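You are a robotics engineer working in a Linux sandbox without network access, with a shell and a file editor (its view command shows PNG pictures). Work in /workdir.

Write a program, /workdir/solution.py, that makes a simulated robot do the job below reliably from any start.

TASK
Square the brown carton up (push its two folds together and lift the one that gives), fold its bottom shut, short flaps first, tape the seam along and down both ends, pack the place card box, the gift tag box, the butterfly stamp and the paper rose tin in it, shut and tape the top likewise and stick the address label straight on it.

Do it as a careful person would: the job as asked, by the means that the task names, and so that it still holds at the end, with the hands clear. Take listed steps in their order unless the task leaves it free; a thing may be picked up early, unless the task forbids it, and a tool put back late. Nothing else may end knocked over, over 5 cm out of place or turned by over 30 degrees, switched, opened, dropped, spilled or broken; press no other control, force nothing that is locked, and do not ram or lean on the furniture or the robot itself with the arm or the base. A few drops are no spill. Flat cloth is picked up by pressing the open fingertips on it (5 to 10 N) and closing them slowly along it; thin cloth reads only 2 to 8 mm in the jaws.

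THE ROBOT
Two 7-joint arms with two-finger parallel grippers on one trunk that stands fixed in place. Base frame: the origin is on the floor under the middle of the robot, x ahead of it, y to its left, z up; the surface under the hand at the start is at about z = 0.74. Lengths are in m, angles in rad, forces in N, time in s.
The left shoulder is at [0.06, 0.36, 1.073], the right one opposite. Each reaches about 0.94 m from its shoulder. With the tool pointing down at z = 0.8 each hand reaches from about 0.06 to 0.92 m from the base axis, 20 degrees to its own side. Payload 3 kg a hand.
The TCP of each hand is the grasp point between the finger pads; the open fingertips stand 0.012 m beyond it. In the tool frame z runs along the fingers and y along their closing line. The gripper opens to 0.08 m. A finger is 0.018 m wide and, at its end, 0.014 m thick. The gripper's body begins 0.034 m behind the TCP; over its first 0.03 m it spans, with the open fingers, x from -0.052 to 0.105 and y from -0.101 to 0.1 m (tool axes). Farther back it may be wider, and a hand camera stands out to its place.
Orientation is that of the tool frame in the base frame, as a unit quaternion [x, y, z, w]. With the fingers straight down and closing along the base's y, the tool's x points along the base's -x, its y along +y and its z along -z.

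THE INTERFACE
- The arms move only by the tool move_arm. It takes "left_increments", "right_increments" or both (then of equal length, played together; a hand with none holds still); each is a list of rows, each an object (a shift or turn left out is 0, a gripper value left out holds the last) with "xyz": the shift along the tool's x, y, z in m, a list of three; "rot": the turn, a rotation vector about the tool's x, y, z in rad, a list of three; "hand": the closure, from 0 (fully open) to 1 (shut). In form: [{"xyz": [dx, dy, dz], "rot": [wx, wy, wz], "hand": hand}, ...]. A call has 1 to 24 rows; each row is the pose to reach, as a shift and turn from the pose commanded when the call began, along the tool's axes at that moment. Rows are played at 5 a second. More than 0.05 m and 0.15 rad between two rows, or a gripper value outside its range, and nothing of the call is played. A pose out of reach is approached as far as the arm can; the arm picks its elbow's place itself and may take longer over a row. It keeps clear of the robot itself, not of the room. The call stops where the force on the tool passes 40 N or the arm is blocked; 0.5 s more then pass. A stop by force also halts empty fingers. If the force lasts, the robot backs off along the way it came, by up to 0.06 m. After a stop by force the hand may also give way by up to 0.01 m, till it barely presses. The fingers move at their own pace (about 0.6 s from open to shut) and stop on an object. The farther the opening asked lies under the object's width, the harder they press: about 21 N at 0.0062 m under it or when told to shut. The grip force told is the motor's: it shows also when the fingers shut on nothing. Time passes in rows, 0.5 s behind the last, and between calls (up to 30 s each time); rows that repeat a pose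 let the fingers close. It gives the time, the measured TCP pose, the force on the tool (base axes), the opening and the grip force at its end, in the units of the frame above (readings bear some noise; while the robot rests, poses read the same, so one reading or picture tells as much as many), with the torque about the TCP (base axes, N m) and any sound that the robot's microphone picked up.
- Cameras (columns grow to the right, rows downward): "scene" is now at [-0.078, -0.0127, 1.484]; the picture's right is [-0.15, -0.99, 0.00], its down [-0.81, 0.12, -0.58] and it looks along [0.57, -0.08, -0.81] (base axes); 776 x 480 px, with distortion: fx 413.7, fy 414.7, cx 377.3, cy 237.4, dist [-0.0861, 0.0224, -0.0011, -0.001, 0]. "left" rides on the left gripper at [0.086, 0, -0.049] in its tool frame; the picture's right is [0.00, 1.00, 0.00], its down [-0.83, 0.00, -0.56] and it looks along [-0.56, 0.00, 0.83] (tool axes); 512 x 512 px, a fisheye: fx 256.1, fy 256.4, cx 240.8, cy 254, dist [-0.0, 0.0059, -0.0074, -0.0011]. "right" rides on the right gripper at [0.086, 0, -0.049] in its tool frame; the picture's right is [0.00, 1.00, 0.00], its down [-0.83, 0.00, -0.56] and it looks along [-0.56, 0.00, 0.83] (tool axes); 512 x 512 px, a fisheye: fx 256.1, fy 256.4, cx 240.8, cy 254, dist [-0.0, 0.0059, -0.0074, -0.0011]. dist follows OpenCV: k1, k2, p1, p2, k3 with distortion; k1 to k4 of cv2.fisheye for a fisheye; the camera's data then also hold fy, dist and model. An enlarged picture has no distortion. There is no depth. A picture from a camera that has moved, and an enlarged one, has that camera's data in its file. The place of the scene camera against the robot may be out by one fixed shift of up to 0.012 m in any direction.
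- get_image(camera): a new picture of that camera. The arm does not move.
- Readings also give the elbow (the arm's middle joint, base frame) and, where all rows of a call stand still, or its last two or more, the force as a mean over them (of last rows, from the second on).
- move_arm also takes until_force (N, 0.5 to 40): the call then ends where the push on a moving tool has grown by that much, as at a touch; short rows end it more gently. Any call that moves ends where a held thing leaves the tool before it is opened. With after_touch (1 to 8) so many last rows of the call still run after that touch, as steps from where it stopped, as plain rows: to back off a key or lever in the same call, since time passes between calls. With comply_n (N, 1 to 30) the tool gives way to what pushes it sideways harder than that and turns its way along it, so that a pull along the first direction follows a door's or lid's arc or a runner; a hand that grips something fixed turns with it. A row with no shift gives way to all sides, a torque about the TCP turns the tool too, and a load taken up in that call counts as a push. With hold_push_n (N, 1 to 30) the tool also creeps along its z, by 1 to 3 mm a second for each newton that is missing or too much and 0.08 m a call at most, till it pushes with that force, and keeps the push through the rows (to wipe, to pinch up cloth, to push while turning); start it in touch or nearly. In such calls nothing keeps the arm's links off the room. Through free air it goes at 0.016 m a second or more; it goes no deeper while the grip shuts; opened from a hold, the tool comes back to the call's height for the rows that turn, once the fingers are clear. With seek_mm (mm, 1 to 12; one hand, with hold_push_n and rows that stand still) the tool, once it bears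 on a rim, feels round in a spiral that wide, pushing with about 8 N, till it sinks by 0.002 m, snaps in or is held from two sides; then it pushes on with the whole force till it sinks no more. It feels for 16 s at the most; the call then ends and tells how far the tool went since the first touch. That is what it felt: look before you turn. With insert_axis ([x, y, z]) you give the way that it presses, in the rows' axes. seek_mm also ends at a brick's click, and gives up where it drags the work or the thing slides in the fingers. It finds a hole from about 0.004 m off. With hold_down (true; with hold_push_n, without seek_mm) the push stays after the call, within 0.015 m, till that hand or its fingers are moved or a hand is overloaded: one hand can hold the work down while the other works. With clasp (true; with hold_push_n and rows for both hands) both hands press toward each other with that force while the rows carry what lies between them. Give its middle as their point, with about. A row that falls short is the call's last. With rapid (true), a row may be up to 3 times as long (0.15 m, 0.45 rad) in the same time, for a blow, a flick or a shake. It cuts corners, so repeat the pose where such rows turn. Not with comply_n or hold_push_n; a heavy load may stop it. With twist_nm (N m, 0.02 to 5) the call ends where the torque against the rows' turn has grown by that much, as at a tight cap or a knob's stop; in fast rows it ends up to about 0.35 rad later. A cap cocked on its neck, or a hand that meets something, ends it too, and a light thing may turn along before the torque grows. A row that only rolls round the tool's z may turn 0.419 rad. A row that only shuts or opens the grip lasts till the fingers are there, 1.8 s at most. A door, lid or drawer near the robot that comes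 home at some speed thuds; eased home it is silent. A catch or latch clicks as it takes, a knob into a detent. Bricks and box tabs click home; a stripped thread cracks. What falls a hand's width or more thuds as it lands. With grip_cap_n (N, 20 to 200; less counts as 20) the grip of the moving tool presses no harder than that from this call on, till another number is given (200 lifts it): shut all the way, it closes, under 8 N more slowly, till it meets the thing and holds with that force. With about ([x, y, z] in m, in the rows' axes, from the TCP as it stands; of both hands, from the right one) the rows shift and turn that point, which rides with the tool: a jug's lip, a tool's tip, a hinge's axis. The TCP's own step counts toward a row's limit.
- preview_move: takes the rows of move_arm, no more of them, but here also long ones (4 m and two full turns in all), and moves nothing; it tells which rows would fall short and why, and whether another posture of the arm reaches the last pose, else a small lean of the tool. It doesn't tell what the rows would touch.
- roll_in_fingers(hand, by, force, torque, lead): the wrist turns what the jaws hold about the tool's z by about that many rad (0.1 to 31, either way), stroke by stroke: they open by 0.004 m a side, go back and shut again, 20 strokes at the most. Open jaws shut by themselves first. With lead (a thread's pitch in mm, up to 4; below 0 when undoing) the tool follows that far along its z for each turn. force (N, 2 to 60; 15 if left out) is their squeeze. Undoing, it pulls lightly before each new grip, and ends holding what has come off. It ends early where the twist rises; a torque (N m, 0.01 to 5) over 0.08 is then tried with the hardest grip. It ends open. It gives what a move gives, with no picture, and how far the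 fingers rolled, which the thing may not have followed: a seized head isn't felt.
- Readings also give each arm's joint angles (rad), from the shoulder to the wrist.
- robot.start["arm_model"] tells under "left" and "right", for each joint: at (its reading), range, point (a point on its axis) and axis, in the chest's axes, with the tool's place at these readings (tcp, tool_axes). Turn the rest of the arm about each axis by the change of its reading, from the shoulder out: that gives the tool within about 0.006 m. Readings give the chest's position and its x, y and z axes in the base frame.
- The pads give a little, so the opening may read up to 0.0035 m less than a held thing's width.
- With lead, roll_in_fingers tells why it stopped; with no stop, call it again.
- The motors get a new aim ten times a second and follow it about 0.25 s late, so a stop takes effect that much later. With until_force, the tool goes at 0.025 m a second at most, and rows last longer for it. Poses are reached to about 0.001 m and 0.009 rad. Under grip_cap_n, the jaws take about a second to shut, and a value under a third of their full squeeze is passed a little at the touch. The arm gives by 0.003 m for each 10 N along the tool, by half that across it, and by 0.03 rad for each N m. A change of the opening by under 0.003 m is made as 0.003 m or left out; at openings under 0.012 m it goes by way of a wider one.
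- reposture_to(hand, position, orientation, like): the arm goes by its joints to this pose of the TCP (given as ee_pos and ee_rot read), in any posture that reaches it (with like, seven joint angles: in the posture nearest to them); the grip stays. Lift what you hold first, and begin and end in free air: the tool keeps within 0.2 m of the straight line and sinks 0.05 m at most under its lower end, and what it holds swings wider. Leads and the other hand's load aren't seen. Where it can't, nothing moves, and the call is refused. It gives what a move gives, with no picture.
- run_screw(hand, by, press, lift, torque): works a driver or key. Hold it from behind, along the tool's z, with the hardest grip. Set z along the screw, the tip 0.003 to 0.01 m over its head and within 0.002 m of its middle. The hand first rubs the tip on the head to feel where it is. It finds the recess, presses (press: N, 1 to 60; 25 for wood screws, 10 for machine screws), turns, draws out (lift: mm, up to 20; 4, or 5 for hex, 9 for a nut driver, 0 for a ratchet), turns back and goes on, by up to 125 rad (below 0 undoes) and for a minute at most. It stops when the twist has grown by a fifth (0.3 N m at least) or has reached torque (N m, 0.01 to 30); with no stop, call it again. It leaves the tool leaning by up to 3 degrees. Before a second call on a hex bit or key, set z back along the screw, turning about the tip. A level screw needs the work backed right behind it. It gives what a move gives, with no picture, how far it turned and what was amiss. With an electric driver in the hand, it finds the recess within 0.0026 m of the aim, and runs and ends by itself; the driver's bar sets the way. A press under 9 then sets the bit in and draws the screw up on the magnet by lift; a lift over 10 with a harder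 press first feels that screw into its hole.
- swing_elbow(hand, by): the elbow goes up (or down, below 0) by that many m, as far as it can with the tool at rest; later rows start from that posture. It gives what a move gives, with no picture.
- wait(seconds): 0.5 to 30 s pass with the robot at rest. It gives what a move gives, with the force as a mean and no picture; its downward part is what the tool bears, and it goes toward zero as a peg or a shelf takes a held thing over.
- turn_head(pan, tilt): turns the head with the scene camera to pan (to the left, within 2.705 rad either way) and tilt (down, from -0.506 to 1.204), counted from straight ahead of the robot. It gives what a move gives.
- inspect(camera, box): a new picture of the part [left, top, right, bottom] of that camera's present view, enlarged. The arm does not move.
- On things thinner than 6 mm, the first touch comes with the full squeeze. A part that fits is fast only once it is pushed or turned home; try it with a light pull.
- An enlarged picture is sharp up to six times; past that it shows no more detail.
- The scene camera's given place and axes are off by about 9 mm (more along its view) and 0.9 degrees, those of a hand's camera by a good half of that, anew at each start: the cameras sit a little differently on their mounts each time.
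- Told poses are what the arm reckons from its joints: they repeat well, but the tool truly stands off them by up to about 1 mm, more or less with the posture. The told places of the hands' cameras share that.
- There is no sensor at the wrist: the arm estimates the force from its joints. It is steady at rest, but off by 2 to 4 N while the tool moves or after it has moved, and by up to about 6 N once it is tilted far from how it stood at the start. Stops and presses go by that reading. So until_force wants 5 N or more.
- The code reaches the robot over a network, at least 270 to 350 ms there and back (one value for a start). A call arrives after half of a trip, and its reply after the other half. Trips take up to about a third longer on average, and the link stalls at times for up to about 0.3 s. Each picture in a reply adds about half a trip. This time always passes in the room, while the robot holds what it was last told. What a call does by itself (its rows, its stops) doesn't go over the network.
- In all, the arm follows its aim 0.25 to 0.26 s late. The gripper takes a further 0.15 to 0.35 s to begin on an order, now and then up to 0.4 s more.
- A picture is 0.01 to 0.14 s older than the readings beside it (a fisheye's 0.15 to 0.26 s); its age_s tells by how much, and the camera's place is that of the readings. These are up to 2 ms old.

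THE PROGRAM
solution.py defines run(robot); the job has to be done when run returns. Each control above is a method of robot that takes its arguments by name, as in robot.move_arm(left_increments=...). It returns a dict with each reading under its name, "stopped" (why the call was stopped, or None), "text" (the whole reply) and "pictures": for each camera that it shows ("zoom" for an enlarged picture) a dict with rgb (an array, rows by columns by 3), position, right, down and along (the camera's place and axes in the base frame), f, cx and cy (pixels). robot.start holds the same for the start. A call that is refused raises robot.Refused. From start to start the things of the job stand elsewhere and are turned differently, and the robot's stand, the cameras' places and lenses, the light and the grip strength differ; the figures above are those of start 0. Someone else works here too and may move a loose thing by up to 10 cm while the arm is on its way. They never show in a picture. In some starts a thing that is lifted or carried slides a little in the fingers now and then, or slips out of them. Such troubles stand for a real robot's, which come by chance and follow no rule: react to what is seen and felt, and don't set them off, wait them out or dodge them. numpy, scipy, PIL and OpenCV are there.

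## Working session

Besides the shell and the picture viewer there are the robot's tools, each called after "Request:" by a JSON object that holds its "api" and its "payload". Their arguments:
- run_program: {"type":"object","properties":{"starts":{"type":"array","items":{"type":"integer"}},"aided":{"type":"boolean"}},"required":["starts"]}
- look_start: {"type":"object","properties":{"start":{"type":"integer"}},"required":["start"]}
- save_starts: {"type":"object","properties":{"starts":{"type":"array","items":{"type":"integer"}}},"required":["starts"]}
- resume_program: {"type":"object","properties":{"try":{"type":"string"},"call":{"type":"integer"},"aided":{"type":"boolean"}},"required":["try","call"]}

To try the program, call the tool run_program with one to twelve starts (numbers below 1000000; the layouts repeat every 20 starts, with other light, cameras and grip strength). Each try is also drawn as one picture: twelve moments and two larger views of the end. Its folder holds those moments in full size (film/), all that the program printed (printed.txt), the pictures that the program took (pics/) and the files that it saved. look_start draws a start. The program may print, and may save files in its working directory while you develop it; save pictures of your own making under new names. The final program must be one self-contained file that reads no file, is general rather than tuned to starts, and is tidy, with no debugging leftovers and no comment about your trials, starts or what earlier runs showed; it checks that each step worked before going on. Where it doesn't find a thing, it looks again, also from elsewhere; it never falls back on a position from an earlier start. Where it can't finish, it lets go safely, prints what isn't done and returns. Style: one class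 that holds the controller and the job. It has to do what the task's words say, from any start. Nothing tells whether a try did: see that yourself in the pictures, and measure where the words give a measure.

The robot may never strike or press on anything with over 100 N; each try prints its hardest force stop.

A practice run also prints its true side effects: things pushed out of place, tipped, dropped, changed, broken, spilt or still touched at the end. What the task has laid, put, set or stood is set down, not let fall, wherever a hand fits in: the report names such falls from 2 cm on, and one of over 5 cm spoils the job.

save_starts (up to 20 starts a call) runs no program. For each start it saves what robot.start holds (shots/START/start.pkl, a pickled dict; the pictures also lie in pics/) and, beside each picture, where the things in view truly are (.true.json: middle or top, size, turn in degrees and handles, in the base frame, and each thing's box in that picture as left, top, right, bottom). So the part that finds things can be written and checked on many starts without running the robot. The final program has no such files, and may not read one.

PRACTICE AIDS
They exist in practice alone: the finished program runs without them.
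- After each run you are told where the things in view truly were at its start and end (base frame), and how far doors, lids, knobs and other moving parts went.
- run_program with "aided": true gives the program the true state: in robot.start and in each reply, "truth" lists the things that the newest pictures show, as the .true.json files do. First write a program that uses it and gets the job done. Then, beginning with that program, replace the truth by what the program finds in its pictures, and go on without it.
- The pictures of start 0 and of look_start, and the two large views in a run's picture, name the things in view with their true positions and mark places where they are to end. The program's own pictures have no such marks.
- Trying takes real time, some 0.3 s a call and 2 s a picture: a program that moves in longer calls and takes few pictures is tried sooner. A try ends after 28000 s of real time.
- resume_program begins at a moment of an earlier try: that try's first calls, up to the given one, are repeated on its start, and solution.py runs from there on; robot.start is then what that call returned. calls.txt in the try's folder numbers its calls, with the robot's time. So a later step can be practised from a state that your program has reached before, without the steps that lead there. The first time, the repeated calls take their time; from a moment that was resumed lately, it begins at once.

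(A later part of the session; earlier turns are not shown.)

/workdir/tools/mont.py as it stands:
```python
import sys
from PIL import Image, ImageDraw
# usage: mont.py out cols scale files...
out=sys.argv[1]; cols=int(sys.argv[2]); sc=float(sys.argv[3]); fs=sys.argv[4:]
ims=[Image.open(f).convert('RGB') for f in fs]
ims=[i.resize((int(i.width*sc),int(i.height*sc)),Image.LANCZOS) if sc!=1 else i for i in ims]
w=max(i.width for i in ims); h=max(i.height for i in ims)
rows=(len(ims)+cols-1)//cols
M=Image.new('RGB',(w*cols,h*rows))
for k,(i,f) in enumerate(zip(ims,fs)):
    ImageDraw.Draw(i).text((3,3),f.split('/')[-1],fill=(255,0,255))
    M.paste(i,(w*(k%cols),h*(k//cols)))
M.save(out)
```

Request:
{"api": "run_program", "payload": {"starts": [358,153,242,310,330,236], "aided": true}}

```text
start 358: the program ran to its end; ended at 381 s after 182 calls; force stops 0; side effects: oc cards was dropped, not set down; oc tags was dropped, not set down; place card box was let fall 13 cm into its place; gift tag box was let fall 10 cm into its place; picture: runs/148_start358/film.png
truly, at the start (base frame, m): brown carton middle [0.452, 0.01, 0.742], turned -79.0 degrees; place card box middle [0.463, 0.24, 0.762], turned 148.0 degrees; brown carton inside top [0.408, 0.001, 0.818], turned -79.0 degrees; gift tag box middle [0.381, 0.287, 0.76], turned 148.0 degrees; butterfly stamp middle [0.533, 0.352, 0.759], turned 153.0 degrees; paper rose tin middle [0.453, 0.402, 0.762], turned 148.0 degrees; address label middle [0.501, -0.527, 0.815], turned -70.0 degrees; brown carton back wall middle [0.48, -0.137, 0.751], turned to 178.0 degrees (shut 90.0, open 0.0); brown carton back top flap middle [0.567, -0.12, 0.751], turned to 0.0 degrees (shut 90.0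, open 0.0); brown carton left wall middle [0.445, 0.044, 0.748], turned to 2.0 degrees (shut 90.0, open 0.0); brown carton back bottom flap middle [0.393, -0.154, 0.751], turned to 0.0 degrees (shut 90.0, open 0.0); brown carton front top flap middle [0.539, 0.027, 0.742], turned to 0.0 degrees (shut 90.0, open 0.0); brown carton left top flap middle [0.528, 0.06, 0.748], turned to 0.0 degrees (shut 90.0, open 0.0); brown carton front bottom flap middle [0.364, -0.007, 0.742], turned to 0.0 degrees (shut 90.0, open 0.0); brown carton left bottom flap middle [0.362, 0.028, 0.748], turned to 0.0 degrees (shut 90.0, open 0.0); red parcel tape gun middle [0.487, -0.323, 0.769], turned 6.0 degrees
truly, at the end (base frame, m): brown carton middle [0.452, 0.01, 0.742], turned -79.0 degrees; place card box middle [0.503, 0.242, 0.762], turned 144.0 degrees; brown carton inside top [0.408, 0.001, 0.818], turned -79.0 degrees; gift tag box middle [0.343, 0.252, 0.771], turned -104.0 degrees; butterfly stamp middle [0.533, 0.352, 0.759], turned 153.0 degrees; paper rose tin middle [0.453, 0.402, 0.762], turned 148.0 degrees; address label middle [0.501, -0.527, 0.815], turned -70.0 degrees; label feeder middle [0.526, -0.518, 0.777], turned -70.0 degrees; red parcel tape gun middle [0.487, -0.323, 0.769], turned 6.0 degrees; order board middle [0.456, 0.318, 0.743], turned 148.0 degrees; brown carton right top flap middle [0.57, -0.156, 0.744], turned to -0.0 degrees (shut 90.0, open 0.0); brown carton right wall middle [0.487, -0.172, 0.744], turned to 2.0 degrees (shut 90.0, open 0.0); brown carton back top flap middle [0.567, -0.12, 0.751], turned to 0.0 degrees (shut 90.0, open 0.0); brown carton back wall middle [0.48, -0.137, 0.751], turned to 178.0 degrees (shut 90.0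, open 0.0); brown carton right bottom flap middle [0.403, -0.188, 0.744], turned to -0.0 degrees (shut 90.0, open 0.0)
truly, parts that move: brown carton back wall turns from 90 (shut) to 0 (open) degrees: 178 at the start, 178 to 178 on the way, 178 at the end; brown carton back top flap turns from 90 (shut) to 0 (open) degrees: 0 at the start, 0 to 0 on the way, 0 at the end; brown carton left wall turns from 90 (shut) to 0 (open) degrees: 2 at the start, 2 to 2 on the way, 2 at the end; brown carton back bottom flap turns from 90 (shut) to 0 (open) degrees: 0 at the start, 0 to 0 on the way, 0 at the end; brown carton front top flap turns from 90 (shut) to 0 (open) degrees: 0 at the start, 0 to 0 on the way, 0 at the end; brown carton left top flap turns from 90 (shut) to 0 (open) degrees: 0 at the start, 0 to 0 on the way, 0 at the end; brown carton front bottom flap turns from 90 (shut) to 0 (open) degrees: 0 at the start, 0 to 0 on the way, 0 at the end; brown carton left bottom flap turns from 90 (shut) to 0 (open) degrees: 0 at the start, 0 to 0 on the way, 0 at the end

start 153: the program ran to its end; ended at 689 s after 337 calls; force stops 0; side effects: oc cards was dropped, not set down; oc tags was dropped, not set down; place card box was let fall 13 cm into its place; gift tag box was let fall 10 cm into its place; picture: runs/148_start153/film.png
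truly, at the start (base frame, m): brown carton middle [0.416, 0.106, 0.742], turned -80.0 degrees; place card box middle [0.405, 0.375, 0.762], turned 122.0 degrees; brown carton inside top [0.372, 0.098, 0.818], turned -80.0 degrees; gift tag box middle [0.353, 0.454, 0.76], turned 122.0 degrees; butterfly stamp middle [0.518, 0.445, 0.759], turned 127.0 degrees; paper rose tin middle [0.468, 0.525, 0.762], turned 122.0 degrees; address label middle [0.459, -0.399, 0.815], turned -115.0 degrees; carton leaflet middle [0.748, 0.004, 0.873], turned -98.0 degrees; order board middle [0.433, 0.448, 0.743], turned 122.0 degrees; brown carton back top flap middle [0.531, -0.026, 0.751], turned to 0.0 degrees (shut 90.0, open 0.0); brown carton front top flap middle [0.504, 0.122, 0.742], turned to 0.0 degrees (shut 90.0, open 0.0); brown carton left top flap middle [0.493, 0.156, 0.748], turned to 0.0 degrees (shut 90.0, open 0.0); brown carton back wall middle [0.443, -0.042, 0.751], turned to 178.0 degrees (shut 90.0, open 0.0); brown carton left wall middle [0.41, 0.14, 0.748], turned to 2.0 degrees (shut 90.0, open 0.0); red parcel tape gun middle [0.443, -0.21, 0.769], turned -6.0 degrees; brown carton back bottom flap middle [0.356, -0.058, 0.751], turned to 0.0 degrees (shut 90.0, open 0.0)
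truly, at the end (base frame, m): place card box middle [0.421, 0.393, 0.762], turned 86.0 degrees; brown carton inside top [0.372, 0.098, 0.818], turned -80.0 degrees; gift tag box middle [0.421, 0.451, 0.79], turned 73.0 degrees; butterfly stamp middle [0.518, 0.445, 0.759], turned 127.0 degrees; paper rose tin middle [0.468, 0.525, 0.762], turned 122.0 degrees; address label middle [0.459, -0.399, 0.815], turned -115.0 degrees; label feeder middle [0.483, -0.41, 0.777], turned -115.0 degrees; order board middle [0.433, 0.448, 0.743], turned 122.0 degrees; red parcel tape gun middle [0.443, -0.21, 0.769], turned -6.0 degrees; brown carton left top flap middle [0.493, 0.156, 0.748], turned to 0.0 degrees (shut 90.0, open 0.0); tea towel middle [0.695, -0.686, 0.756], its own corners [[0.67, -0.613, 0.741], [0.567, -0.709, 0.741], [0.812, -0.739, 0.744], [0.743, -0.571, 0.742]], 28% lying open; brown carton front top flap middle [0.504, 0.122, 0.742], turned to 0.0 degrees (shut 90.0, open 0.0)
truly, parts that move: brown carton back top flap turns from 90 (shut) to 0 (open) degrees: 0 at the start, 0 to 0 on the way, 0 at the end; brown carton front top flap turns from 90 (shut) to 0 (open) degrees: 0 at the start, 0 to 0 on the way, 0 at the end; brown carton left top flap turns from 90 (shut) to 0 (open) degrees: 0 at the start, 0 to 0 on the way, 0 at the end; brown carton back wall turns from 90 (shut) to 0 (open) degrees: 178 at the start, 178 to 178 on the way, 178 at the end; brown carton left wall turns from 90 (shut) to 0 (open) degrees: 2 at the start, 2 to 2 on the way, 2 at the end; brown carton back bottom flap turns from 90 (shut) to 0 (open) degrees: 0 at the start, 0 to 0 on the way, 0 at the end; brown carton right bottom flap turns from 90 (shut) to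 0 (open) degrees: -0 at the start, -0 to -0 on the way, -0 at the end; brown carton right top flap turns from 90 (shut) to 0 (open) degrees: -0 at the start, -0 to -0 on the way, -0 at the end

start 242: the program ran to its end; ended at 363 s after 201 calls; force stops 0; side effects: oc cards was dropped, not set down; oc tags was dropped, not set down; oc stamp was dropped, not set down; oc tin was dropped, not set down; place card box was let fall 15 cm into its place; gift tag box was let fall 15 cm into its place; picture: runs/148_start242/film.png
truly, at the start (base frame, m): brown carton middle [0.574, 0.091, 0.742], turned -74.0 degrees; place card box middle [0.564, 0.462, 0.762], turned -24.0 degrees; brown carton inside top [0.531, 0.079, 0.818], turned -74.0 degrees; gift tag box middle [0.651, 0.426, 0.76], turned -24.0 degrees; butterfly stamp middle [0.511, 0.341, 0.759], turned -19.0 degrees; paper rose tin middle [0.597, 0.303, 0.762], turned -24.0 degrees; address label middle [0.543, -0.468, 0.815], turned -89.0 degrees; brown carton back bottom flap middle [0.53, -0.078, 0.751], turned to 0.0 degrees (shut 90.0, open 0.0); brown carton back wall middle [0.616, -0.053, 0.751], turned to 178.0 degrees (shut 90.0, open 0.0); order board middle [0.582, 0.386, 0.743], turned -24.0 degrees; brown carton front bottom flap middle [0.489, 0.066, 0.742], turned to 0.0 degrees (shut 90.0, open 0.0); brown carton back top flap middle [0.701, -0.029, 0.751], turned to 0.0 degrees (shut 90.0, open 0.0); brown carton left bottom flap middle [0.483, 0.101, 0.748], turned to 0.0 degrees (shut 90.0, open 0.0); brown carton left wall middle [0.565, 0.125, 0.748], turned to 2.0 degrees (shut 90.0, open 0.0); red parcel tape gun middle [0.572, -0.292, 0.769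], turned -2.0 degrees; brown carton front top flap middle [0.66, 0.115, 0.742], turned to 0.0 degrees (shut 90.0, open 0.0)
truly, at the end (base frame, m): brown carton middle [0.574, 0.091, 0.742], turned -74.0 degrees; place card box middle [0.588, 0.499, 0.762], turned 9.0 degrees; brown carton inside top [0.531, 0.079, 0.818], turned -74.0 degrees; gift tag box middle [0.689, 0.479, 0.76], turned -7.0 degrees; butterfly stamp middle [0.524, 0.351, 0.759], turned 8.0 degrees; paper rose tin middle [0.533, 0.247, 0.76], turned -81.0 degrees; address label middle [0.543, -0.468, 0.815], turned -89.0 degrees; label feeder middle [0.569, -0.468, 0.777], turned -89.0 degrees; red parcel tape gun middle [0.572, -0.292, 0.769], turned -2.0 degrees; order board middle [0.582, 0.386, 0.743], turned -24.0 degrees; brown carton left top flap middle [0.646, 0.148, 0.748], turned to 0.0 degrees (shut 90.0, open 0.0); brown carton left wall middle [0.565, 0.125, 0.748], turned to 2.0 degrees (shut 90.0, open 0.0); brown carton front top flap middle [0.66, 0.115, 0.742], turned to 0.0 degrees (shut 90.0, open 0.0); brown carton right bottom flap middle [0.544, -0.11, 0.744], turned to -0.0 degrees (shut 90.0, open 0.0)
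truly, parts that move: brown carton back bottom flap turns from 90 (shut) to 0 (open) degrees: 0 at the start, 0 to 0 on the way, 0 at the end; brown carton back wall turns from 90 (shut) to 0 (open) degrees: 178 at the start, 178 to 178 on the way, 178 at the end; brown carton front bottom flap turns from 90 (shut) to 0 (open) degrees: 0 at the start, 0 to 0 on the way, 0 at the end; brown carton back top flap turns from 90 (shut) to 0 (open) degrees: 0 at the start, 0 to 0 on the way, 0 at the end; brown carton left bottom flap turns from 90 (shut) to 0 (open) degrees: 0 at the start, 0 to 0 on the way, 0 at the end; brown carton left wall turns from 90 (shut) to 0 (open) degrees: 2 at the start, 2 to 2 on the way, 2 at the end; brown carton front top flap turns from 90 (shut) to 0 (open) degrees: 0 at the start, 0 to 0 on the way, 0 at the end; brown carton left top flap turns from 90 (shut) to 0 (open) degrees: 0 at the start, 0 to 0 on the way, 0 at the end

start 310: the program ran to its end; ended at 518 s after 261 calls; force stops 0; side effects: oc cards was dropped, not set down; oc tags was dropped, not set down; oc tin was dropped, not set down; place card box was let fall 6 cm into its place; gift tag box was let fall 10 cm into its place; paper rose tin was let fall 14 cm into its place; picture: runs/148_start310/film.png
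truly, at the start (base frame, m): brown carton middle [0.439, 0.207, 0.742], turned -79.0 degrees; place card box middle [0.638, 0.53, 0.762], turned -140.0 degrees; brown carton inside top [0.395, 0.198, 0.818], turned -79.0 degrees; gift tag box middle [0.568, 0.467, 0.76], turned -140.0 degrees; butterfly stamp middle [0.553, 0.631, 0.759], turned -135.0 degrees; paper rose tin middle [0.481, 0.571, 0.762], turned -140.0 degrees; address label middle [0.406, -0.306, 0.815], turned -82.0 degrees; brown carton back wall middle [0.468, 0.06, 0.751], turned to 178.0 degrees (shut 90.0, open 0.0); brown carton back top flap middle [0.555, 0.078, 0.751], turned to -0.0 degrees (shut 90.0, open 0.0); brown carton back bottom flap middle [0.381, 0.043, 0.751], turned to 0.0 degrees (shut 90.0, open 0.0); red parcel tape gun middle [0.414, -0.124, 0.769], turned -12.0 degrees; carton leaflet middle [0.705, 0.156, 0.873], turned -89.0 degrees; order board middle [0.562, 0.547, 0.743], turned -140.0 degrees; brown carton front top flap middle [0.526, 0.225, 0.742], turned to 0.0 degrees (shut 90.0, open 0.0); brown carton left wall middle [0.432, 0.242, 0.748], turned to 2.0 degrees (shut 90.0, open 0.0); brown carton front bottom flap middle [0.352, 0.19, 0.742], turned to 0.0 degrees (shut 90.0, open 0.0)
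truly, at the end (base frame, m): brown carton middle [0.439, 0.207, 0.742], turned -79.0 degrees; place card box middle [0.558, 0.56, 0.762], turned -153.0 degrees; brown carton inside top [0.395, 0.198, 0.818], turned -79.0 degrees; gift tag box middle [0.506, 0.494, 0.76], turned -140.0 degrees; butterfly stamp middle [0.651, 0.61, 0.757], turned -83.0 degrees; paper rose tin middle [0.516, 0.654, 0.762], turned 90.0 degrees; address label middle [0.406, -0.306, 0.815], turned -82.0 degrees; label feeder middle [0.432, -0.302, 0.777], turned -82.0 degrees; order board middle [0.562, 0.547, 0.743], turned -140.0 degrees; brown carton left top flap middle [0.515, 0.258, 0.748], turned to 0.0 degrees (shut 90.0, open 0.0); carton leaflet middle [0.719, 0.141, 0.873], turned -92.0 degrees; tea towel middle [0.695, -0.585, 0.756], its own corners [[0.67, -0.513, 0.741], [0.567, -0.609, 0.741], [0.812, -0.639, 0.744], [0.743, -0.47, 0.742]], 28% lying open; brown carton front top flap middle [0.526, 0.225, 0.742], turned to 0.0 degrees (shut 90.0, open 0.0); brown carton left wall middle [0.432, 0.242, 0.748], turned to 2.0 degrees (shut 90.0, open 0.0); red parcel tape gun middle [0.414, -0.124, 0.769], turned -12.0 degrees
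truly, parts that move: brown carton back wall turns from 90 (shut) to 0 (open) degrees: 178 at the start, 178 to 178 on the way, 178 at the end; brown carton back top flap turns from 90 (shut) to 0 (open) degrees: -0 at the start, -0 to -0 on the way, -0 at the end; brown carton back bottom flap turns from 90 (shut) to 0 (open) degrees: 0 at the start, 0 to 0 on the way, 0 at the end; brown carton front top flap turns from 90 (shut) to 0 (open) degrees: 0 at the start, 0 to 0 on the way, 0 at the end; brown carton left wall turns from 90 (shut) to 0 (open) degrees: 2 at the start, 2 to 2 on the way, 2 at the end; brown carton front bottom flap turns from 90 (shut) to 0 (open) degrees: 0 at the start, 0 to 0 on the way, 0 at the end; brown carton left top flap turns from 90 (shut) to 0 (open) degrees: 0 at the start, 0 to 0 on the way, 0 at the end; brown carton right bottom flap turns from 90 (shut) to 0 (open) degrees: -0 at the start, -0 to -0 on the way, -0 at the end

start 330: the program ran to its end; ended at 365 s after 190 calls; force stops 0; side effects: oc cards was dropped, not set down; oc tags was dropped, not set down; oc stamp was dropped, not set down; oc tin was dropped, not set down; place card box was let fall 13 cm into its place; gift tag box was let fall 14 cm into its place; picture: runs/148_start330/film.png
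truly, at the start (base frame, m): brown carton middle [0.439, 0.207, 0.742], turned -79.0 degrees; place card box middle [0.639, 0.53, 0.762], turned -140.0 degrees; brown carton inside top [0.395, 0.198, 0.818], turned -79.0 degrees; gift tag box middle [0.569, 0.467, 0.76], turned -140.0 degrees; butterfly stamp middle [0.554, 0.631, 0.759], turned -135.0 degrees; paper rose tin middle [0.482, 0.57, 0.762], turned -140.0 degrees; address label middle [0.406, -0.306, 0.815], turned -82.0 degrees; brown carton back wall middle [0.468, 0.06, 0.751], turned to 178.0 degrees (shut 90.0, open 0.0); brown carton back top flap middle [0.555, 0.077, 0.751], turned to -0.0 degrees (shut 90.0, open 0.0); brown carton back bottom flap middle [0.381, 0.042, 0.751], turned to 0.0 degrees (shut 90.0, open 0.0); carton leaflet middle [0.705, 0.156, 0.873], turned -89.0 degrees; brown carton front top flap middle [0.526, 0.224, 0.742], turned to 0.0 degrees (shut 90.0, open 0.0); red parcel tape gun middle [0.414, -0.124, 0.769], turned -12.0 degrees; brown carton left wall middle [0.432, 0.241, 0.748], turned to 2.0 degrees (shut 90.0, open 0.0); brown carton front bottom flap middle [0.352, 0.189, 0.742], turned to 0.0 degrees (shut 90.0, open 0.0); brown carton left top flap middle [0.515, 0.258, 0.748], turned to 0.0 degrees (shut 90.0, open 0.0)
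truly, at the end (base frame, m): brown carton middle [0.439, 0.207, 0.742], turned -79.0 degrees; place card box middle [0.623, 0.571, 0.762], turned -172.0 degrees; brown carton inside top [0.395, 0.198, 0.818], turned -79.0 degrees; gift tag box middle [0.409, 0.427, 0.754], turned -15.0 degrees; butterfly stamp middle [0.568, 0.658, 0.759], turned -178.0 degrees; paper rose tin middle [0.517, 0.647, 0.762], turned 93.0 degrees; address label middle [0.406, -0.306, 0.815], turned -82.0 degrees; label feeder middle [0.432, -0.302, 0.777], turned -82.0 degrees; brown carton left top flap middle [0.515, 0.258, 0.748], turned to 0.0 degrees (shut 90.0, open 0.0); order board middle [0.563, 0.547, 0.743], turned -140.0 degrees; carton leaflet middle [0.72, 0.147, 0.873], turned -93.0 degrees; tea towel middle [0.695, -0.586, 0.756], its own corners [[0.67, -0.513, 0.741], [0.567, -0.609, 0.741], [0.812, -0.639, 0.744], [0.743, -0.471, 0.742]], 28% lying open; brown carton front top flap middle [0.526, 0.224, 0.742], turned to 0.0 degrees (shut 90.0, open 0.0); brown carton left wall middle [0.432, 0.241, 0.748], turned to 2.0 degrees (shut 90.0, open 0.0); red parcel tape gun middle [0.414, -0.124, 0.769], turned -12.0 degrees
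truly, parts that move: brown carton back wall turns from 90 (shut) to 0 (open) degrees: 178 at the start, 178 to 178 on the way, 178 at the end; brown carton back top flap turns from 90 (shut) to 0 (open) degrees: -0 at the start, -0 to -0 on the way, -0 at the end; brown carton back bottom flap turns from 90 (shut) to 0 (open) degrees: 0 at the start, 0 to 0 on the way, 0 at the end; brown carton front top flap turns from 90 (shut) to 0 (open) degrees: 0 at the start, 0 to 0 on the way, 0 at the end; brown carton left wall turns from 90 (shut) to 0 (open) degrees: 2 at the start, 2 to 2 on the way, 2 at the end; brown carton front bottom flap turns from 90 (shut) to 0 (open) degrees: 0 at the start, 0 to 0 on the way, 0 at the end; brown carton left top flap turns from 90 (shut) to 0 (open) degrees: 0 at the start, 0 to 0 on the way, 0 at the end; brown carton right bottom flap turns from 90 (shut) to 0 (open) degrees: -0 at the start, -0 to -0 on the way, -0 at the end

start 236: the program ran to its end; ended at 213 s after 115 calls; force stops 0; side effects: oc cards was dropped, not set down; oc tags was dropped, not set down; place card box was let fall 13 cm into its place; gift tag box was let fall 14 cm into its place; picture: runs/148_start236/film.png
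truly, at the start (base frame, m): brown carton middle [0.51, 0.17, 0.742], turned -90.0 degrees; place card box middle [0.686, 0.567, 0.762], turned -45.0 degrees; brown carton inside top [0.465, 0.17, 0.818], turned -90.0 degrees; gift tag box middle [0.755, 0.503, 0.76], turned -45.0 degrees; butterfly stamp middle [0.593, 0.473, 0.759], turned -40.0 degrees; paper rose tin middle [0.66, 0.407, 0.762], turned -45.0 degrees; address label middle [0.544, -0.335, 0.815], turned -90.0 degrees; brown carton back wall middle [0.51, 0.02, 0.751], turned to 178.0 degrees (shut 90.0, open 0.0); brown carton back bottom flap middle [0.421, 0.02, 0.751], turned to 0.0 degrees (shut 90.0, open 0.0); brown carton right bottom flap middle [0.425, -0.015, 0.744], turned to -0.0 degrees (shut 90.0, open 0.0); brown carton back top flap middle [0.599, 0.02, 0.751], turned to 0.0 degrees (shut 90.0, open 0.0); brown carton front bottom flap middle [0.421, 0.17, 0.742], turned to 0.0 degrees (shut 90.0, open 0.0); brown carton left wall middle [0.51, 0.205, 0.748], turned to 2.0 degrees (shut 90.0, open 0.0); brown carton left bottom flap middle [0.425, 0.205, 0.748], turned to 0.0 degrees (shut 90.0, open 0.0); brown carton front top flap middle [0.599, 0.17, 0.742], turned to 0.0 degrees (shut 90.0, open 0.0); brown carton left top flap middle [0.595, 0.205, 0.748], turned to 0.0 degrees (shut 90.0, open 0.0)
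truly, at the end (base frame, m): place card box middle [0.777, 0.646, 0.759], turned -78.0 degrees; brown carton inside top [0.465, 0.17, 0.818], turned -90.0 degrees; gift tag box middle [0.72, 0.464, 0.76], turned -44.0 degrees; butterfly stamp middle [0.593, 0.473, 0.759], turned -40.0 degrees; paper rose tin middle [0.66, 0.407, 0.762], turned -45.0 degrees; address label middle [0.544, -0.335, 0.815], turned -90.0 degrees; label feeder middle [0.57, -0.335, 0.777], turned -90.0 degrees; order board middle [0.676, 0.49, 0.743], turned -45.0 degrees; red parcel tape gun middle [0.53, -0.19, 0.769], turned 0.0 degrees; brown carton left top flap middle [0.595, 0.205, 0.748], turned to 0.0 degrees (shut 90.0, open 0.0); brown carton left wall middle [0.51, 0.205, 0.748], turned to 2.0 degrees (shut 90.0, open 0.0); brown carton front top flap middle [0.599, 0.17, 0.742], turned to 0.0 degrees (shut 90.0, open 0.0); brown carton left bottom flap middle [0.425, 0.205, 0.748], turned to 0.0 degrees (shut 90.0, open 0.0); brown carton front bottom flap middle [0.421, 0.17, 0.742], turned to 0.0 degrees (shut 90.0, open 0.0); tea towel middle [0.795, -0.636, 0.756], its own corners [[0.77, -0.563, 0.741], [0.667, -0.659, 0.741], [0.912, -0.689, 0.744], [0.843, -0.521, 0.742]], 28% lying open
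truly, parts that move: brown carton back wall turns from 90 (shut) to 0 (open) degrees: 178 at the start, 178 to 178 on the way, 178 at the end; brown carton back bottom flap turns from 90 (shut) to 0 (open) degrees: 0 at the start, 0 to 0 on the way, 0 at the end; brown carton right bottom flap turns from 90 (shut) to 0 (open) degrees: -0 at the start, -0 to -0 on the way, -0 at the end; brown carton back top flap turns from 90 (shut) to 0 (open) degrees: 0 at the start, 0 to 0 on the way, 0 at the end; brown carton front bottom flap turns from 90 (shut) to 0 (open) degrees: 0 at the start, 0 to 0 on the way, 0 at the end; brown carton left wall turns from 90 (shut) to 0 (open) degrees: 2 at the start, 2 to 2 on the way, 2 at the end; brown carton left bottom flap turns from 90 (shut) to 0 (open) degrees: 0 at the start, 0 to 0 on the way, 0 at the end; brown carton front top flap turns from 90 (shut) to 0 (open) degrees: 0 at the start, 0 to 0 on the way, 0 at the end
```

```bash
cd /workdir; for d in runs/148_*; do echo "#### $d"; grep -v "STRAIN\|INHAND\|PEAK\|^TROUBLE left\|^TROUBLE right\|repose" $d/log.txt | cut -c1-130 | head -38; done
```

```text
#### runs/148_start153
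== 1 find the things: call 20 t 37   wall -0.82
DROP place card box upend [0.41, 0.381, 0.796] tilt 90 yaw 121.0 [0.746, 0.846]
  LIE upended place card box [0.74 0.44 0.82]
  LIE upended place card box [0.5  0.49 0.79]
  TOPPLE upended place card box 0 [  0.41    0.382   0.746 -59.318] #42
  TO [  0.436   0.386   0.746 -59.318]
  LIE place card box [0.96 0.49 0.54]
  END True [0.435, 0.386, 0.762] tilt 0 place  -1.3 0.7 -0.0 z 0.746
DROP gift tag box upend [0.38, 0.472, 0.76] tilt 0 yaw 122.0 [0.746, 0.774]
  LIE gift tag box [0.51 0.31 0.36]
  LIE gift tag box [0.43 0.32 0.19]
  END True [0.38, 0.472, 0.76] tilt 0 gift t -1.1 0.2 -0.6 z 0.746
DROP place card box tip [0.421, 0.393, 0.762] tilt 0 yaw 85.0 [0.746, 0.778]
  LIE place card box [0.88 0.47 0.55]
  LIE place card box [0.96 0.45 0.55]
  END True [0.421, 0.393, 0.762] tilt 0 place  -1.6 1.7 0.4 z 0.746
DROP gift tag box tip [0.421, 0.451, 0.79] tilt 88 yaw 73.0 [0.746, 0.834]
  LIE gift tag box [0.48 0.44 0.4 ]
  LIE tipped gift tag box [0.34 0.56 0.44]
  TOPPLE tipped gift tag box 0 [ 0.422  0.446  0.746 71.445] #131
  #138 MOVED tipped gift tag box [ 16.9   9.4 -10.2] err  ['lay_flat', 't2', 'topple', 'grasp']
  TO [ 0.422  0.446  0.746 71.445]
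  LIE tipped gift tag box [0.33 0.51 0.41]
  TOPPLE tipped gift tag box 1 [ 0.427  0.455  0.746 76.342] #144
  TO [ 0.427  0.455  0.746 76.342]
  LIE tipped gift tag box [0.34 0.51 0.45]
  TOPPLE tipped gift tag box 2 [ 0.427  0.455  0.746 75.362] #153
  TO [ 0.427  0.455  0.746 75.362]
  LIE tipped gift tag box [0.33 0.5  0.44]
  TOPPLE tipped gift tag box 3 [ 0.427  0.455  0.746 75.362] #162
  TO [ 0.427  0.455  0.746 75.362]
  LIE tipped gift tag box [0.35 0.49 0.43]
  TOPPLE tipped gift tag box 4 [ 0.426  0.455  0.746 74.873] #171
  TO [ 0.426  0.455  0.746 74.873]
  LIE tipped gift tag box [0.28 0.51 0.45]
  TOPPLE tipped gift tag box 5 [ 0.427  0.455  0.746 75.852] #180
  TO [ 0.427  0.455  0.746 75.852]
TROUBLE at call 187 t 380 ['find_stray:728', 'lay_flat:1721']
#### runs/148_start236
== 1 find the things: call 20 t 34   wall -0.78
DROP place card box upend [0.731, 0.612, 0.762] tilt 180 yaw -45.0 [0.746, 0.778]
  LIE place card box [0.71 0.41 0.41]
  LIE place card box [0.92 0.47 0.53]
  END True [0.731, 0.612, 0.762] tilt 180 place  -2.7 -2.8 0.6 z 0.746
DROP gift tag box upend [0.72, 0.464, 0.76] tilt 0 yaw -44.0 [0.746, 0.774]
  LIE tipped gift tag box [0.28 0.29 0.31]
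  LIE gift tag box [0.44 0.37 0.33]
  LIE gift tag box [0.38 0.23 0.26]
  END True [0.72, 0.464, 0.76] tilt 0 gift t -1.7 -2.9 0.1 z 0.746
DROP place card box tip [0.777, 0.646, 0.759] tilt 177 yaw -78.0 [0.74, 0.778]
  LIE place card box [0.69 0.52 0.48]
TROUBLE at call 90 t 168 ['find_stray:728', 'lay_flat:1717', 'overlook:1631', 'hover:1040', 'move:377']
Trouble: the left hand fell short of its pose.
  LIE place card box [0.7  0.51 0.48]
TROUBLE at call 98 t 184 ['find_stray:728', 'lay_flat:1717', 'overlook:1631', 'hover:1040', 'move:377']
Trouble: the left hand fell short of its pose.
  LIE place card box [0.69 0.53 0.48]
TROUBLE at call 106 t 199 ['find_stray:728', 'lay_flat:1717', 'overlook:1631', 'hover:1040', 'move:377']
Trouble: the left hand fell short of its pose.
  END False [0.777, 0.646, 0.759] tilt 177 place  -3.1 -6.6 -2.8 z 0.740
#### runs/148_start242
== 1 find the things: call 20 t 31   wall -0.87
DROP place card box upend [0.568, 0.468, 0.796] tilt 90 yaw -24.0 [0.746, 0.846]
  LIE upended place card box [0.38 0.57 0.74]
  #40 see gift tag box False score 0.22 moved [0. 0. 0.] err gift t 0.1 0.3 0.3
  LIE upended place card box [0.39 0.46 0.98]
  TOPPLE upended place card box 0 [  0.569   0.468   0.746 -22.066] #40
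  TO [  0.594   0.529   0.746 -22.066]
  LIE place card box [0.89 0.4  0.74]
  END True [0.597, 0.535, 0.761] tilt 6 place  0.3 0.6 1.0 z 0.740
DROP gift tag box upend [0.655, 0.433, 0.788] tilt 90 yaw -24.0 [0.746, 0.831]
  LIE upended gift tag box [0.3  0.41 0.5 ]
  #78 see butterfly stamp False score 0.52 moved [0. 0. 0.] err butter 0.6 2.5 -0.8
  LIE upended gift tag box [0.29 0.33 0.78]
  TOPPLE upended gift tag box 0 [  0.654   0.433   0.746 -24.426] #78
  TO [  0.678   0.485   0.746 -24.426]
  #93 see butterfly stamp False score 0.34 moved [0. 0. 0.] err butter 0.6 2.5 -0.8
  LIE gift tag box [0.47 0.26 0.34]
  END True [0.676, 0.48, 0.76] tilt 0 gift t -0.2 0.4 -0.1 z 0.746
DROP place card box tip [0.588, 0.499, 0.762] tilt 0 yaw 9.0 [0.746, 0.778]
  LIE place card box [0.88 0.64 0.44]
  LIE place card box [0.96 0.35 0.74]
  END True [0.588, 0.499, 0.762] tilt 0 place  0.3 -0.0 1.1 z 0.746
  #120 see butterfly stamp False score 0.40 moved [0. 0. 0.] err butter 0.3 1.8 1.4
DROP gift tag box tip [0.689, 0.479, 0.76] tilt 0 yaw -7.0 [0.746, 0.774]
  LIE gift tag box [0.47 0.41 0.39]
  #138 see butterfly stamp False score 0.15 moved [0. 0. 0.] err butter 0.3 1.8 1.4
  #138 see place card box False score 0.48 moved [0. 0. 0.] err place  0.6 -0.7 1.1
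  LIE gift tag box [0.44 0.27 0.2 ]
  END True [0.689, 0.479, 0.76] tilt 0 gift t 0.6 1.6 -1.2 z 0.746
DROP butterfly stamp tip [0.558, 0.335, 0.771] tilt 90 yaw -2.0 [0.746, 0.796]
  LIE tipped butterfly stamp [0.64 0.79]
  LIE tipped butterfly stamp [0.37 0.91]
  TOPPLE tipped butterfly stamp 0 [  0.558   0.335   0.746 -82.064] #160
  TO [  0.521   0.35    0.746 -82.064]
  LIE butterfly stamp [0.82 0.45]
  END True [0.524, 0.351, 0.759] tilt 0 butter -0.3 -0.2 -0.1 z 0.746
DROP paper rose tin tip [0.533, 0.247, 0.76] tilt 171 yaw -81.0 [0.738, 0.781]
  LIE paper rose tin [0.74 0.59]
#### runs/148_start310
== 1 find the things: call 20 t 35   wall -0.71
  #31 STOP stopped in row 17 (left hand): the arm was blocked (forearm on something outside); the commanded pose is now the measur
DROP place card box upend [0.636, 0.535, 0.796] tilt 90 yaw -140.0 [0.746, 0.846]
  LIE upended place card box [0.3  0.55 0.67]
  #40 see paper rose tin False score 0.40 moved [0. 0. 0.] err paper  -0.1 0.2 0.0
  LIE upended place card box [0.54 0.4  0.88]
  TOPPLE upended place card box 0 [ 0.636  0.535  0.746 39.15 ] #40
  TO [ 0.604  0.546  0.746 39.15 ]
  LIE place card box [0.58 0.3  0.55]
  END True [0.606, 0.543, 0.762] tilt 0 place  -1.4 0.6 -1.2 z 0.746
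DROP gift tag box upend [0.564, 0.473, 0.788] tilt 90 yaw -141.0 [0.746, 0.831]
  LIE tipped gift tag box [0.36 0.77 0.74]
  LIE upended gift tag box [0.37 0.34 0.75]
  TOPPLE upended gift tag box 0 [ 0.562  0.473  0.746 38.413] #79
  TO [ 0.506  0.48   0.746 83.413]
  LIE gift tag box [0.31 0.24 0.3 ]
  END True [0.508, 0.481, 0.76] tilt 0 gift t -1.2 -1.7 -0.9 z 0.746
  #106 STOP stopped in row 7 (left hand): the force on the tool changed by as much as was asked; the commanded pose now lies on th
  #110 MOVED place card box [-29.6 -10.   -0.5] err place  -1.2 -0.2 0.0 ['run', 'EXTRA', 'take', 'overlook']
  #119 STOP stopped in row 4 (left hand): the held thing left the tool; the commanded pose is now the measured one ['<module>', 'r
DROP place card box tip [0.549, 0.557, 0.776] tilt 19 yaw -147.0 [0.746, 0.807]
  LIE tipped place card box [0.49 0.51 0.39]
  #128 see butterfly stamp False score 0.55 moved [0. 0. 0.] err butter 0.8 -0.9 -1.0
  LIE place card box [0.5  0.42 0.42]
  END True [0.549, 0.557, 0.776] tilt 19 place  1.8 -2.6 0.7 z 0.746
  #133 see place card box False score 0.52 moved [0. 0. 0.] err place  1.8 -2.6 0.7
  #133 see butterfly stamp False score 0.37 moved [0. 0. 0.] err butter 0.8 -0.9 -1.0
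  #133 see gift tag box False score 0.31 moved [0. 0. 0.] err gift t -0.5 -0.8 -1.1
DROP gift tag box tip [0.506, 0.494, 0.76] tilt 0 yaw -140.0 [0.746, 0.774]
  LIE tipped gift tag box [0.43 0.58 0.39]
  #150 see butterfly stamp False score 0.35 moved [0. 0. 0.] err butter 0.8 -0.9 -1.0
  LIE tipped gift tag box [0.28 0.32 0.34]
  TOPPLE tipped gift tag box 0 [ 0.499  0.53   0.746 44.892] #150
  #156 MOVED tipped gift tag box [  0.4 -47.1  85.4] err  ['lay_flat', 't2', 'topple', 'grasp']
  TO [ 0.499  0.53   0.746 44.892]
  #162 see butterfly stamp False score 0.48 moved [0. 0. 0.] err butter 0.8 -0.9 -1.0
  LIE gift tag box [0.32 0.3  0.33]
  END True [0.506, 0.494, 0.76] tilt 0 gift t -1.4 0.5 -2.4 z 0.746
#### runs/148_start330
== 1 find the things: call 20 t 35   wall -0.72
  #31 STOP stopped in row 19 (left hand): the arm was blocked (forearm on something outside); the commanded pose is now the measur
DROP place card box upend [0.637, 0.536, 0.796] tilt 90 yaw -139.0 [0.746, 0.846]
  LIE upended place card box [0.35 0.61 0.67]
  LIE upended place card box [0.59 0.37 0.93]
  TOPPLE upended place card box 0 [ 0.636  0.537  0.746 41.523] #40
  TO [ 0.622  0.557  0.746 41.523]
  LIE place card box [0.88 0.32 0.71]
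  END True [0.626, 0.552, 0.762] tilt 0 place  -1.6 1.2 -0.2 z 0.746
DROP gift tag box upend [0.563, 0.471, 0.788] tilt 90 yaw -140.0 [0.746, 0.831]
  LIE tipped gift tag box [0.37 0.7  0.7 ]
  LIE upended gift tag box [0.35 0.37 0.79]
  TOPPLE upended gift tag box 0 [ 0.562  0.472  0.746 40.754] #79
  TO [ 0.486  0.475  0.746 40.754]
  LIE gift tag box [0.47 0.28 0.3 ]
  END True [0.486, 0.472, 0.758] tilt 9 gift t -2.7 -0.5 -1.7 z 0.740
DROP place card box tip [0.623, 0.571, 0.762] tilt 0 yaw -172.0 [0.746, 0.778]
  LIE place card box [0.75 0.56 0.4 ]
  LIE place card box [0.88 0.43 0.71]
  END True [0.623, 0.571, 0.762] tilt 0 place  -1.6 0.9 0.2 z 0.746
DROP gift tag box tip [0.409, 0.427, 0.754] tilt 180 yaw -15.0 [0.74, 0.768]
  LIE gift tag box [0.67 0.46 0.45]
  LIE gift tag box [0.73 0.31 0.52]
  END True [0.409, 0.427, 0.754] tilt 180 gift t -0.4 -0.1 1.2 z 0.740
DROP butterfly stamp tip [0.567, 0.658, 0.759] tilt 0 yaw -179.0 [0.746, 0.772]
  LIE butterfly stamp [0.7  0.51]
  #165 see gift tag box False score 0.32 moved [0. 0. 0.] err gift t 1.8 -1.0 -0.4
  LIE butterfly stamp [0.81 0.44]
  END True [0.567, 0.658, 0.759] tilt 0 butter -1.7 0.5 -0.1 z 0.746
DROP paper rose tin tip [0.517, 0.647, 0.762] tilt 180 yaw 93.0 [0.746, 0.778]
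  LIE paper rose tin [0.92 0.6 ]
  LIE paper rose tin [0.99 0.38]
  END True [0.517, 0.647, 0.762] tilt 180 paper  -2.1 0.9 0.0 z 0.746
#### runs/148_start358
== 1 find the things: call 20 t 33   wall -0.92
DROP place card box upend [0.466, 0.248, 0.796] tilt 90 yaw 149.0 [0.746, 0.846]
  LIE upended place card box [0.48 0.47 0.74]
  LIE upended place card box [0.37 0.42 0.8 ]
  TOPPLE upended place card box 0 [  0.467   0.249   0.746 -30.608] #41
  TO [  0.531   0.265   0.746 -75.608]
  #58 see gift tag box False score 0.33 moved [0. 0. 0.] err gift t 1.1 0.1 -0.2
  LIE place card box [0.89 0.33 0.39]
  END True [0.527, 0.266, 0.762] tilt 0 place  0.6 0.7 0.5 z 0.746
DROP gift tag box upend [0.385, 0.293, 0.788] tilt 90 yaw 148.0 [0.746, 0.831]
  LIE upended gift tag box [0.45 0.36 0.61]
  LIE upended gift tag box [0.34 0.43 0.71]
  TOPPLE upended gift tag box 0 [  0.387   0.294   0.746 -32.568] #83
  TO [  0.356   0.256   0.746 -32.568]
  LIE gift tag box [0.81 0.43 0.43]
  END True [0.358, 0.259, 0.76] tilt 180 gift t 1.1 -0.2 0.1 z 0.746
DROP place card box tip [0.503, 0.242, 0.762] tilt 0 yaw 144.0 [0.746, 0.778]
  LIE place card box [0.79 0.39 0.5 ]
  LIE place card box [0.96 0.3  0.73]
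  END True [0.503, 0.242, 0.762] tilt 0 place  0.0 -0.1 -0.1 z 0.746
DROP gift tag box tip [0.343, 0.252, 0.771] tilt 90 yaw -104.0 [0.746, 0.796]
  LIE tipped gift tag box [0.48 0.6  0.42]
  LIE tipped gift tag box [0.31 0.84 0.48]
  TOPPLE tipped gift tag box 0 [ 0.344  0.252  0.746 88.152] #145
TROUBLE at call 148 t 304 ['find_stray:728', 'lay_flat:1720', 't2:2048', 'topple:1707', 'grasp:1331', 'sight:1321', 'hover:1040', 
Trouble: the left hand fell short of its pose.
  LIE tipped gift tag box [0.48 0.62 0.41]
  LIE tipped gift tag box [0.33 0.86 0.52]
  TOPPLE tipped gift tag box 0 [ 0.343  0.252  0.746 88.315] #157
TROUBLE at call 160 t 334 ['find_stray:728', 'lay_flat:1720', 't2:2048', 'topple:1707', 'grasp:1331', 'sight:1321', 'hover:1040', 
Trouble: the left hand fell short of its pose.
  LIE tipped gift tag box [0.49 0.62 0.41]
  LIE tipped gift tag box [0.34 0.85 0.5 ]
  TOPPLE tipped gift tag box 0 [ 0.342  0.253  0.746 88.642] #170
TROUBLE at call 173 t 364 ['find_stray:728', 'lay_flat:1720', 't2:2048', 'topple:1707', 'grasp:1331', 'sight:1321', 'hover:1040', 
Trouble: the left hand fell short of its pose.
  END False [0.343, 0.252, 0.771] tilt 90 gift t -1.1 0.5 -77.4 z 0.746
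```

```bash
cd /workdir; grep -n "STRAIN\|^TROUBLE left" runs/148_start358/log.txt | tail -8 | cut -c1-170; ls runs/148_start153/pics | grep png | sed -n 48,62p | tr '\n' ' '; f=($(ls runs/148_start153/pics/*.png | sed -n 50,60p)); python3 tools/mont.py /tmp/m.png 4 0.7 ${f[@]:0:8}
```

```text
3:  #30 STRAIN EXTRA left 6.54 -> 3.25 (best 2.88) [-0.9  0.   0.9  2.4  0.6  1.2  0.7]
13:  #71 STRAIN EXTRA left 9.00 -> 3.17 (best 2.96) [ 1.8  0.5 -2.   2.6  0.9  1.5  0.3]
31:  #147 STRAIN sight left 9.00 -> 3.46 (best 3.42) [-1.5  1.4  2.1  2.6 -1.   1.6 -3.6]
33:TROUBLE left [0.36  0.252 0.929] [ 1.2 -1.1  0.4] [-1.61  1.38  1.82  2.83 -1.28  1.47 -3.52]
39:  #159 STRAIN sight left 9.00 -> 3.65 (best 3.62) [ 1.6 -1.2 -1.   2.6 -0.9  1.5 -3.6]
41:TROUBLE left [0.351 0.253 0.91 ] [ 1.2 -1.3  1.3] [ 1.47 -1.24 -1.35  2.88 -1.27  1.31 -3.54]
47:  #172 STRAIN sight left 9.00 -> 5.55 (best 5.49) [-1.5  1.4  2.1  2.6 -1.   1.6 -3.6]
49:TROUBLE left [0.359 0.252 0.931] [ 0.7 -1.   0.5] [-1.62  1.38  1.83  2.83 -1.27  1.47 -3.51]
192_left.png 197_left.png 202_left.png 207_left.png 212_left.png 217_left.png 221_scene.png 226_scene.png 229_left.png 233_left.png 239_left.png 243_left.png 246_left.png 253_left.png 257_left.png 
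```

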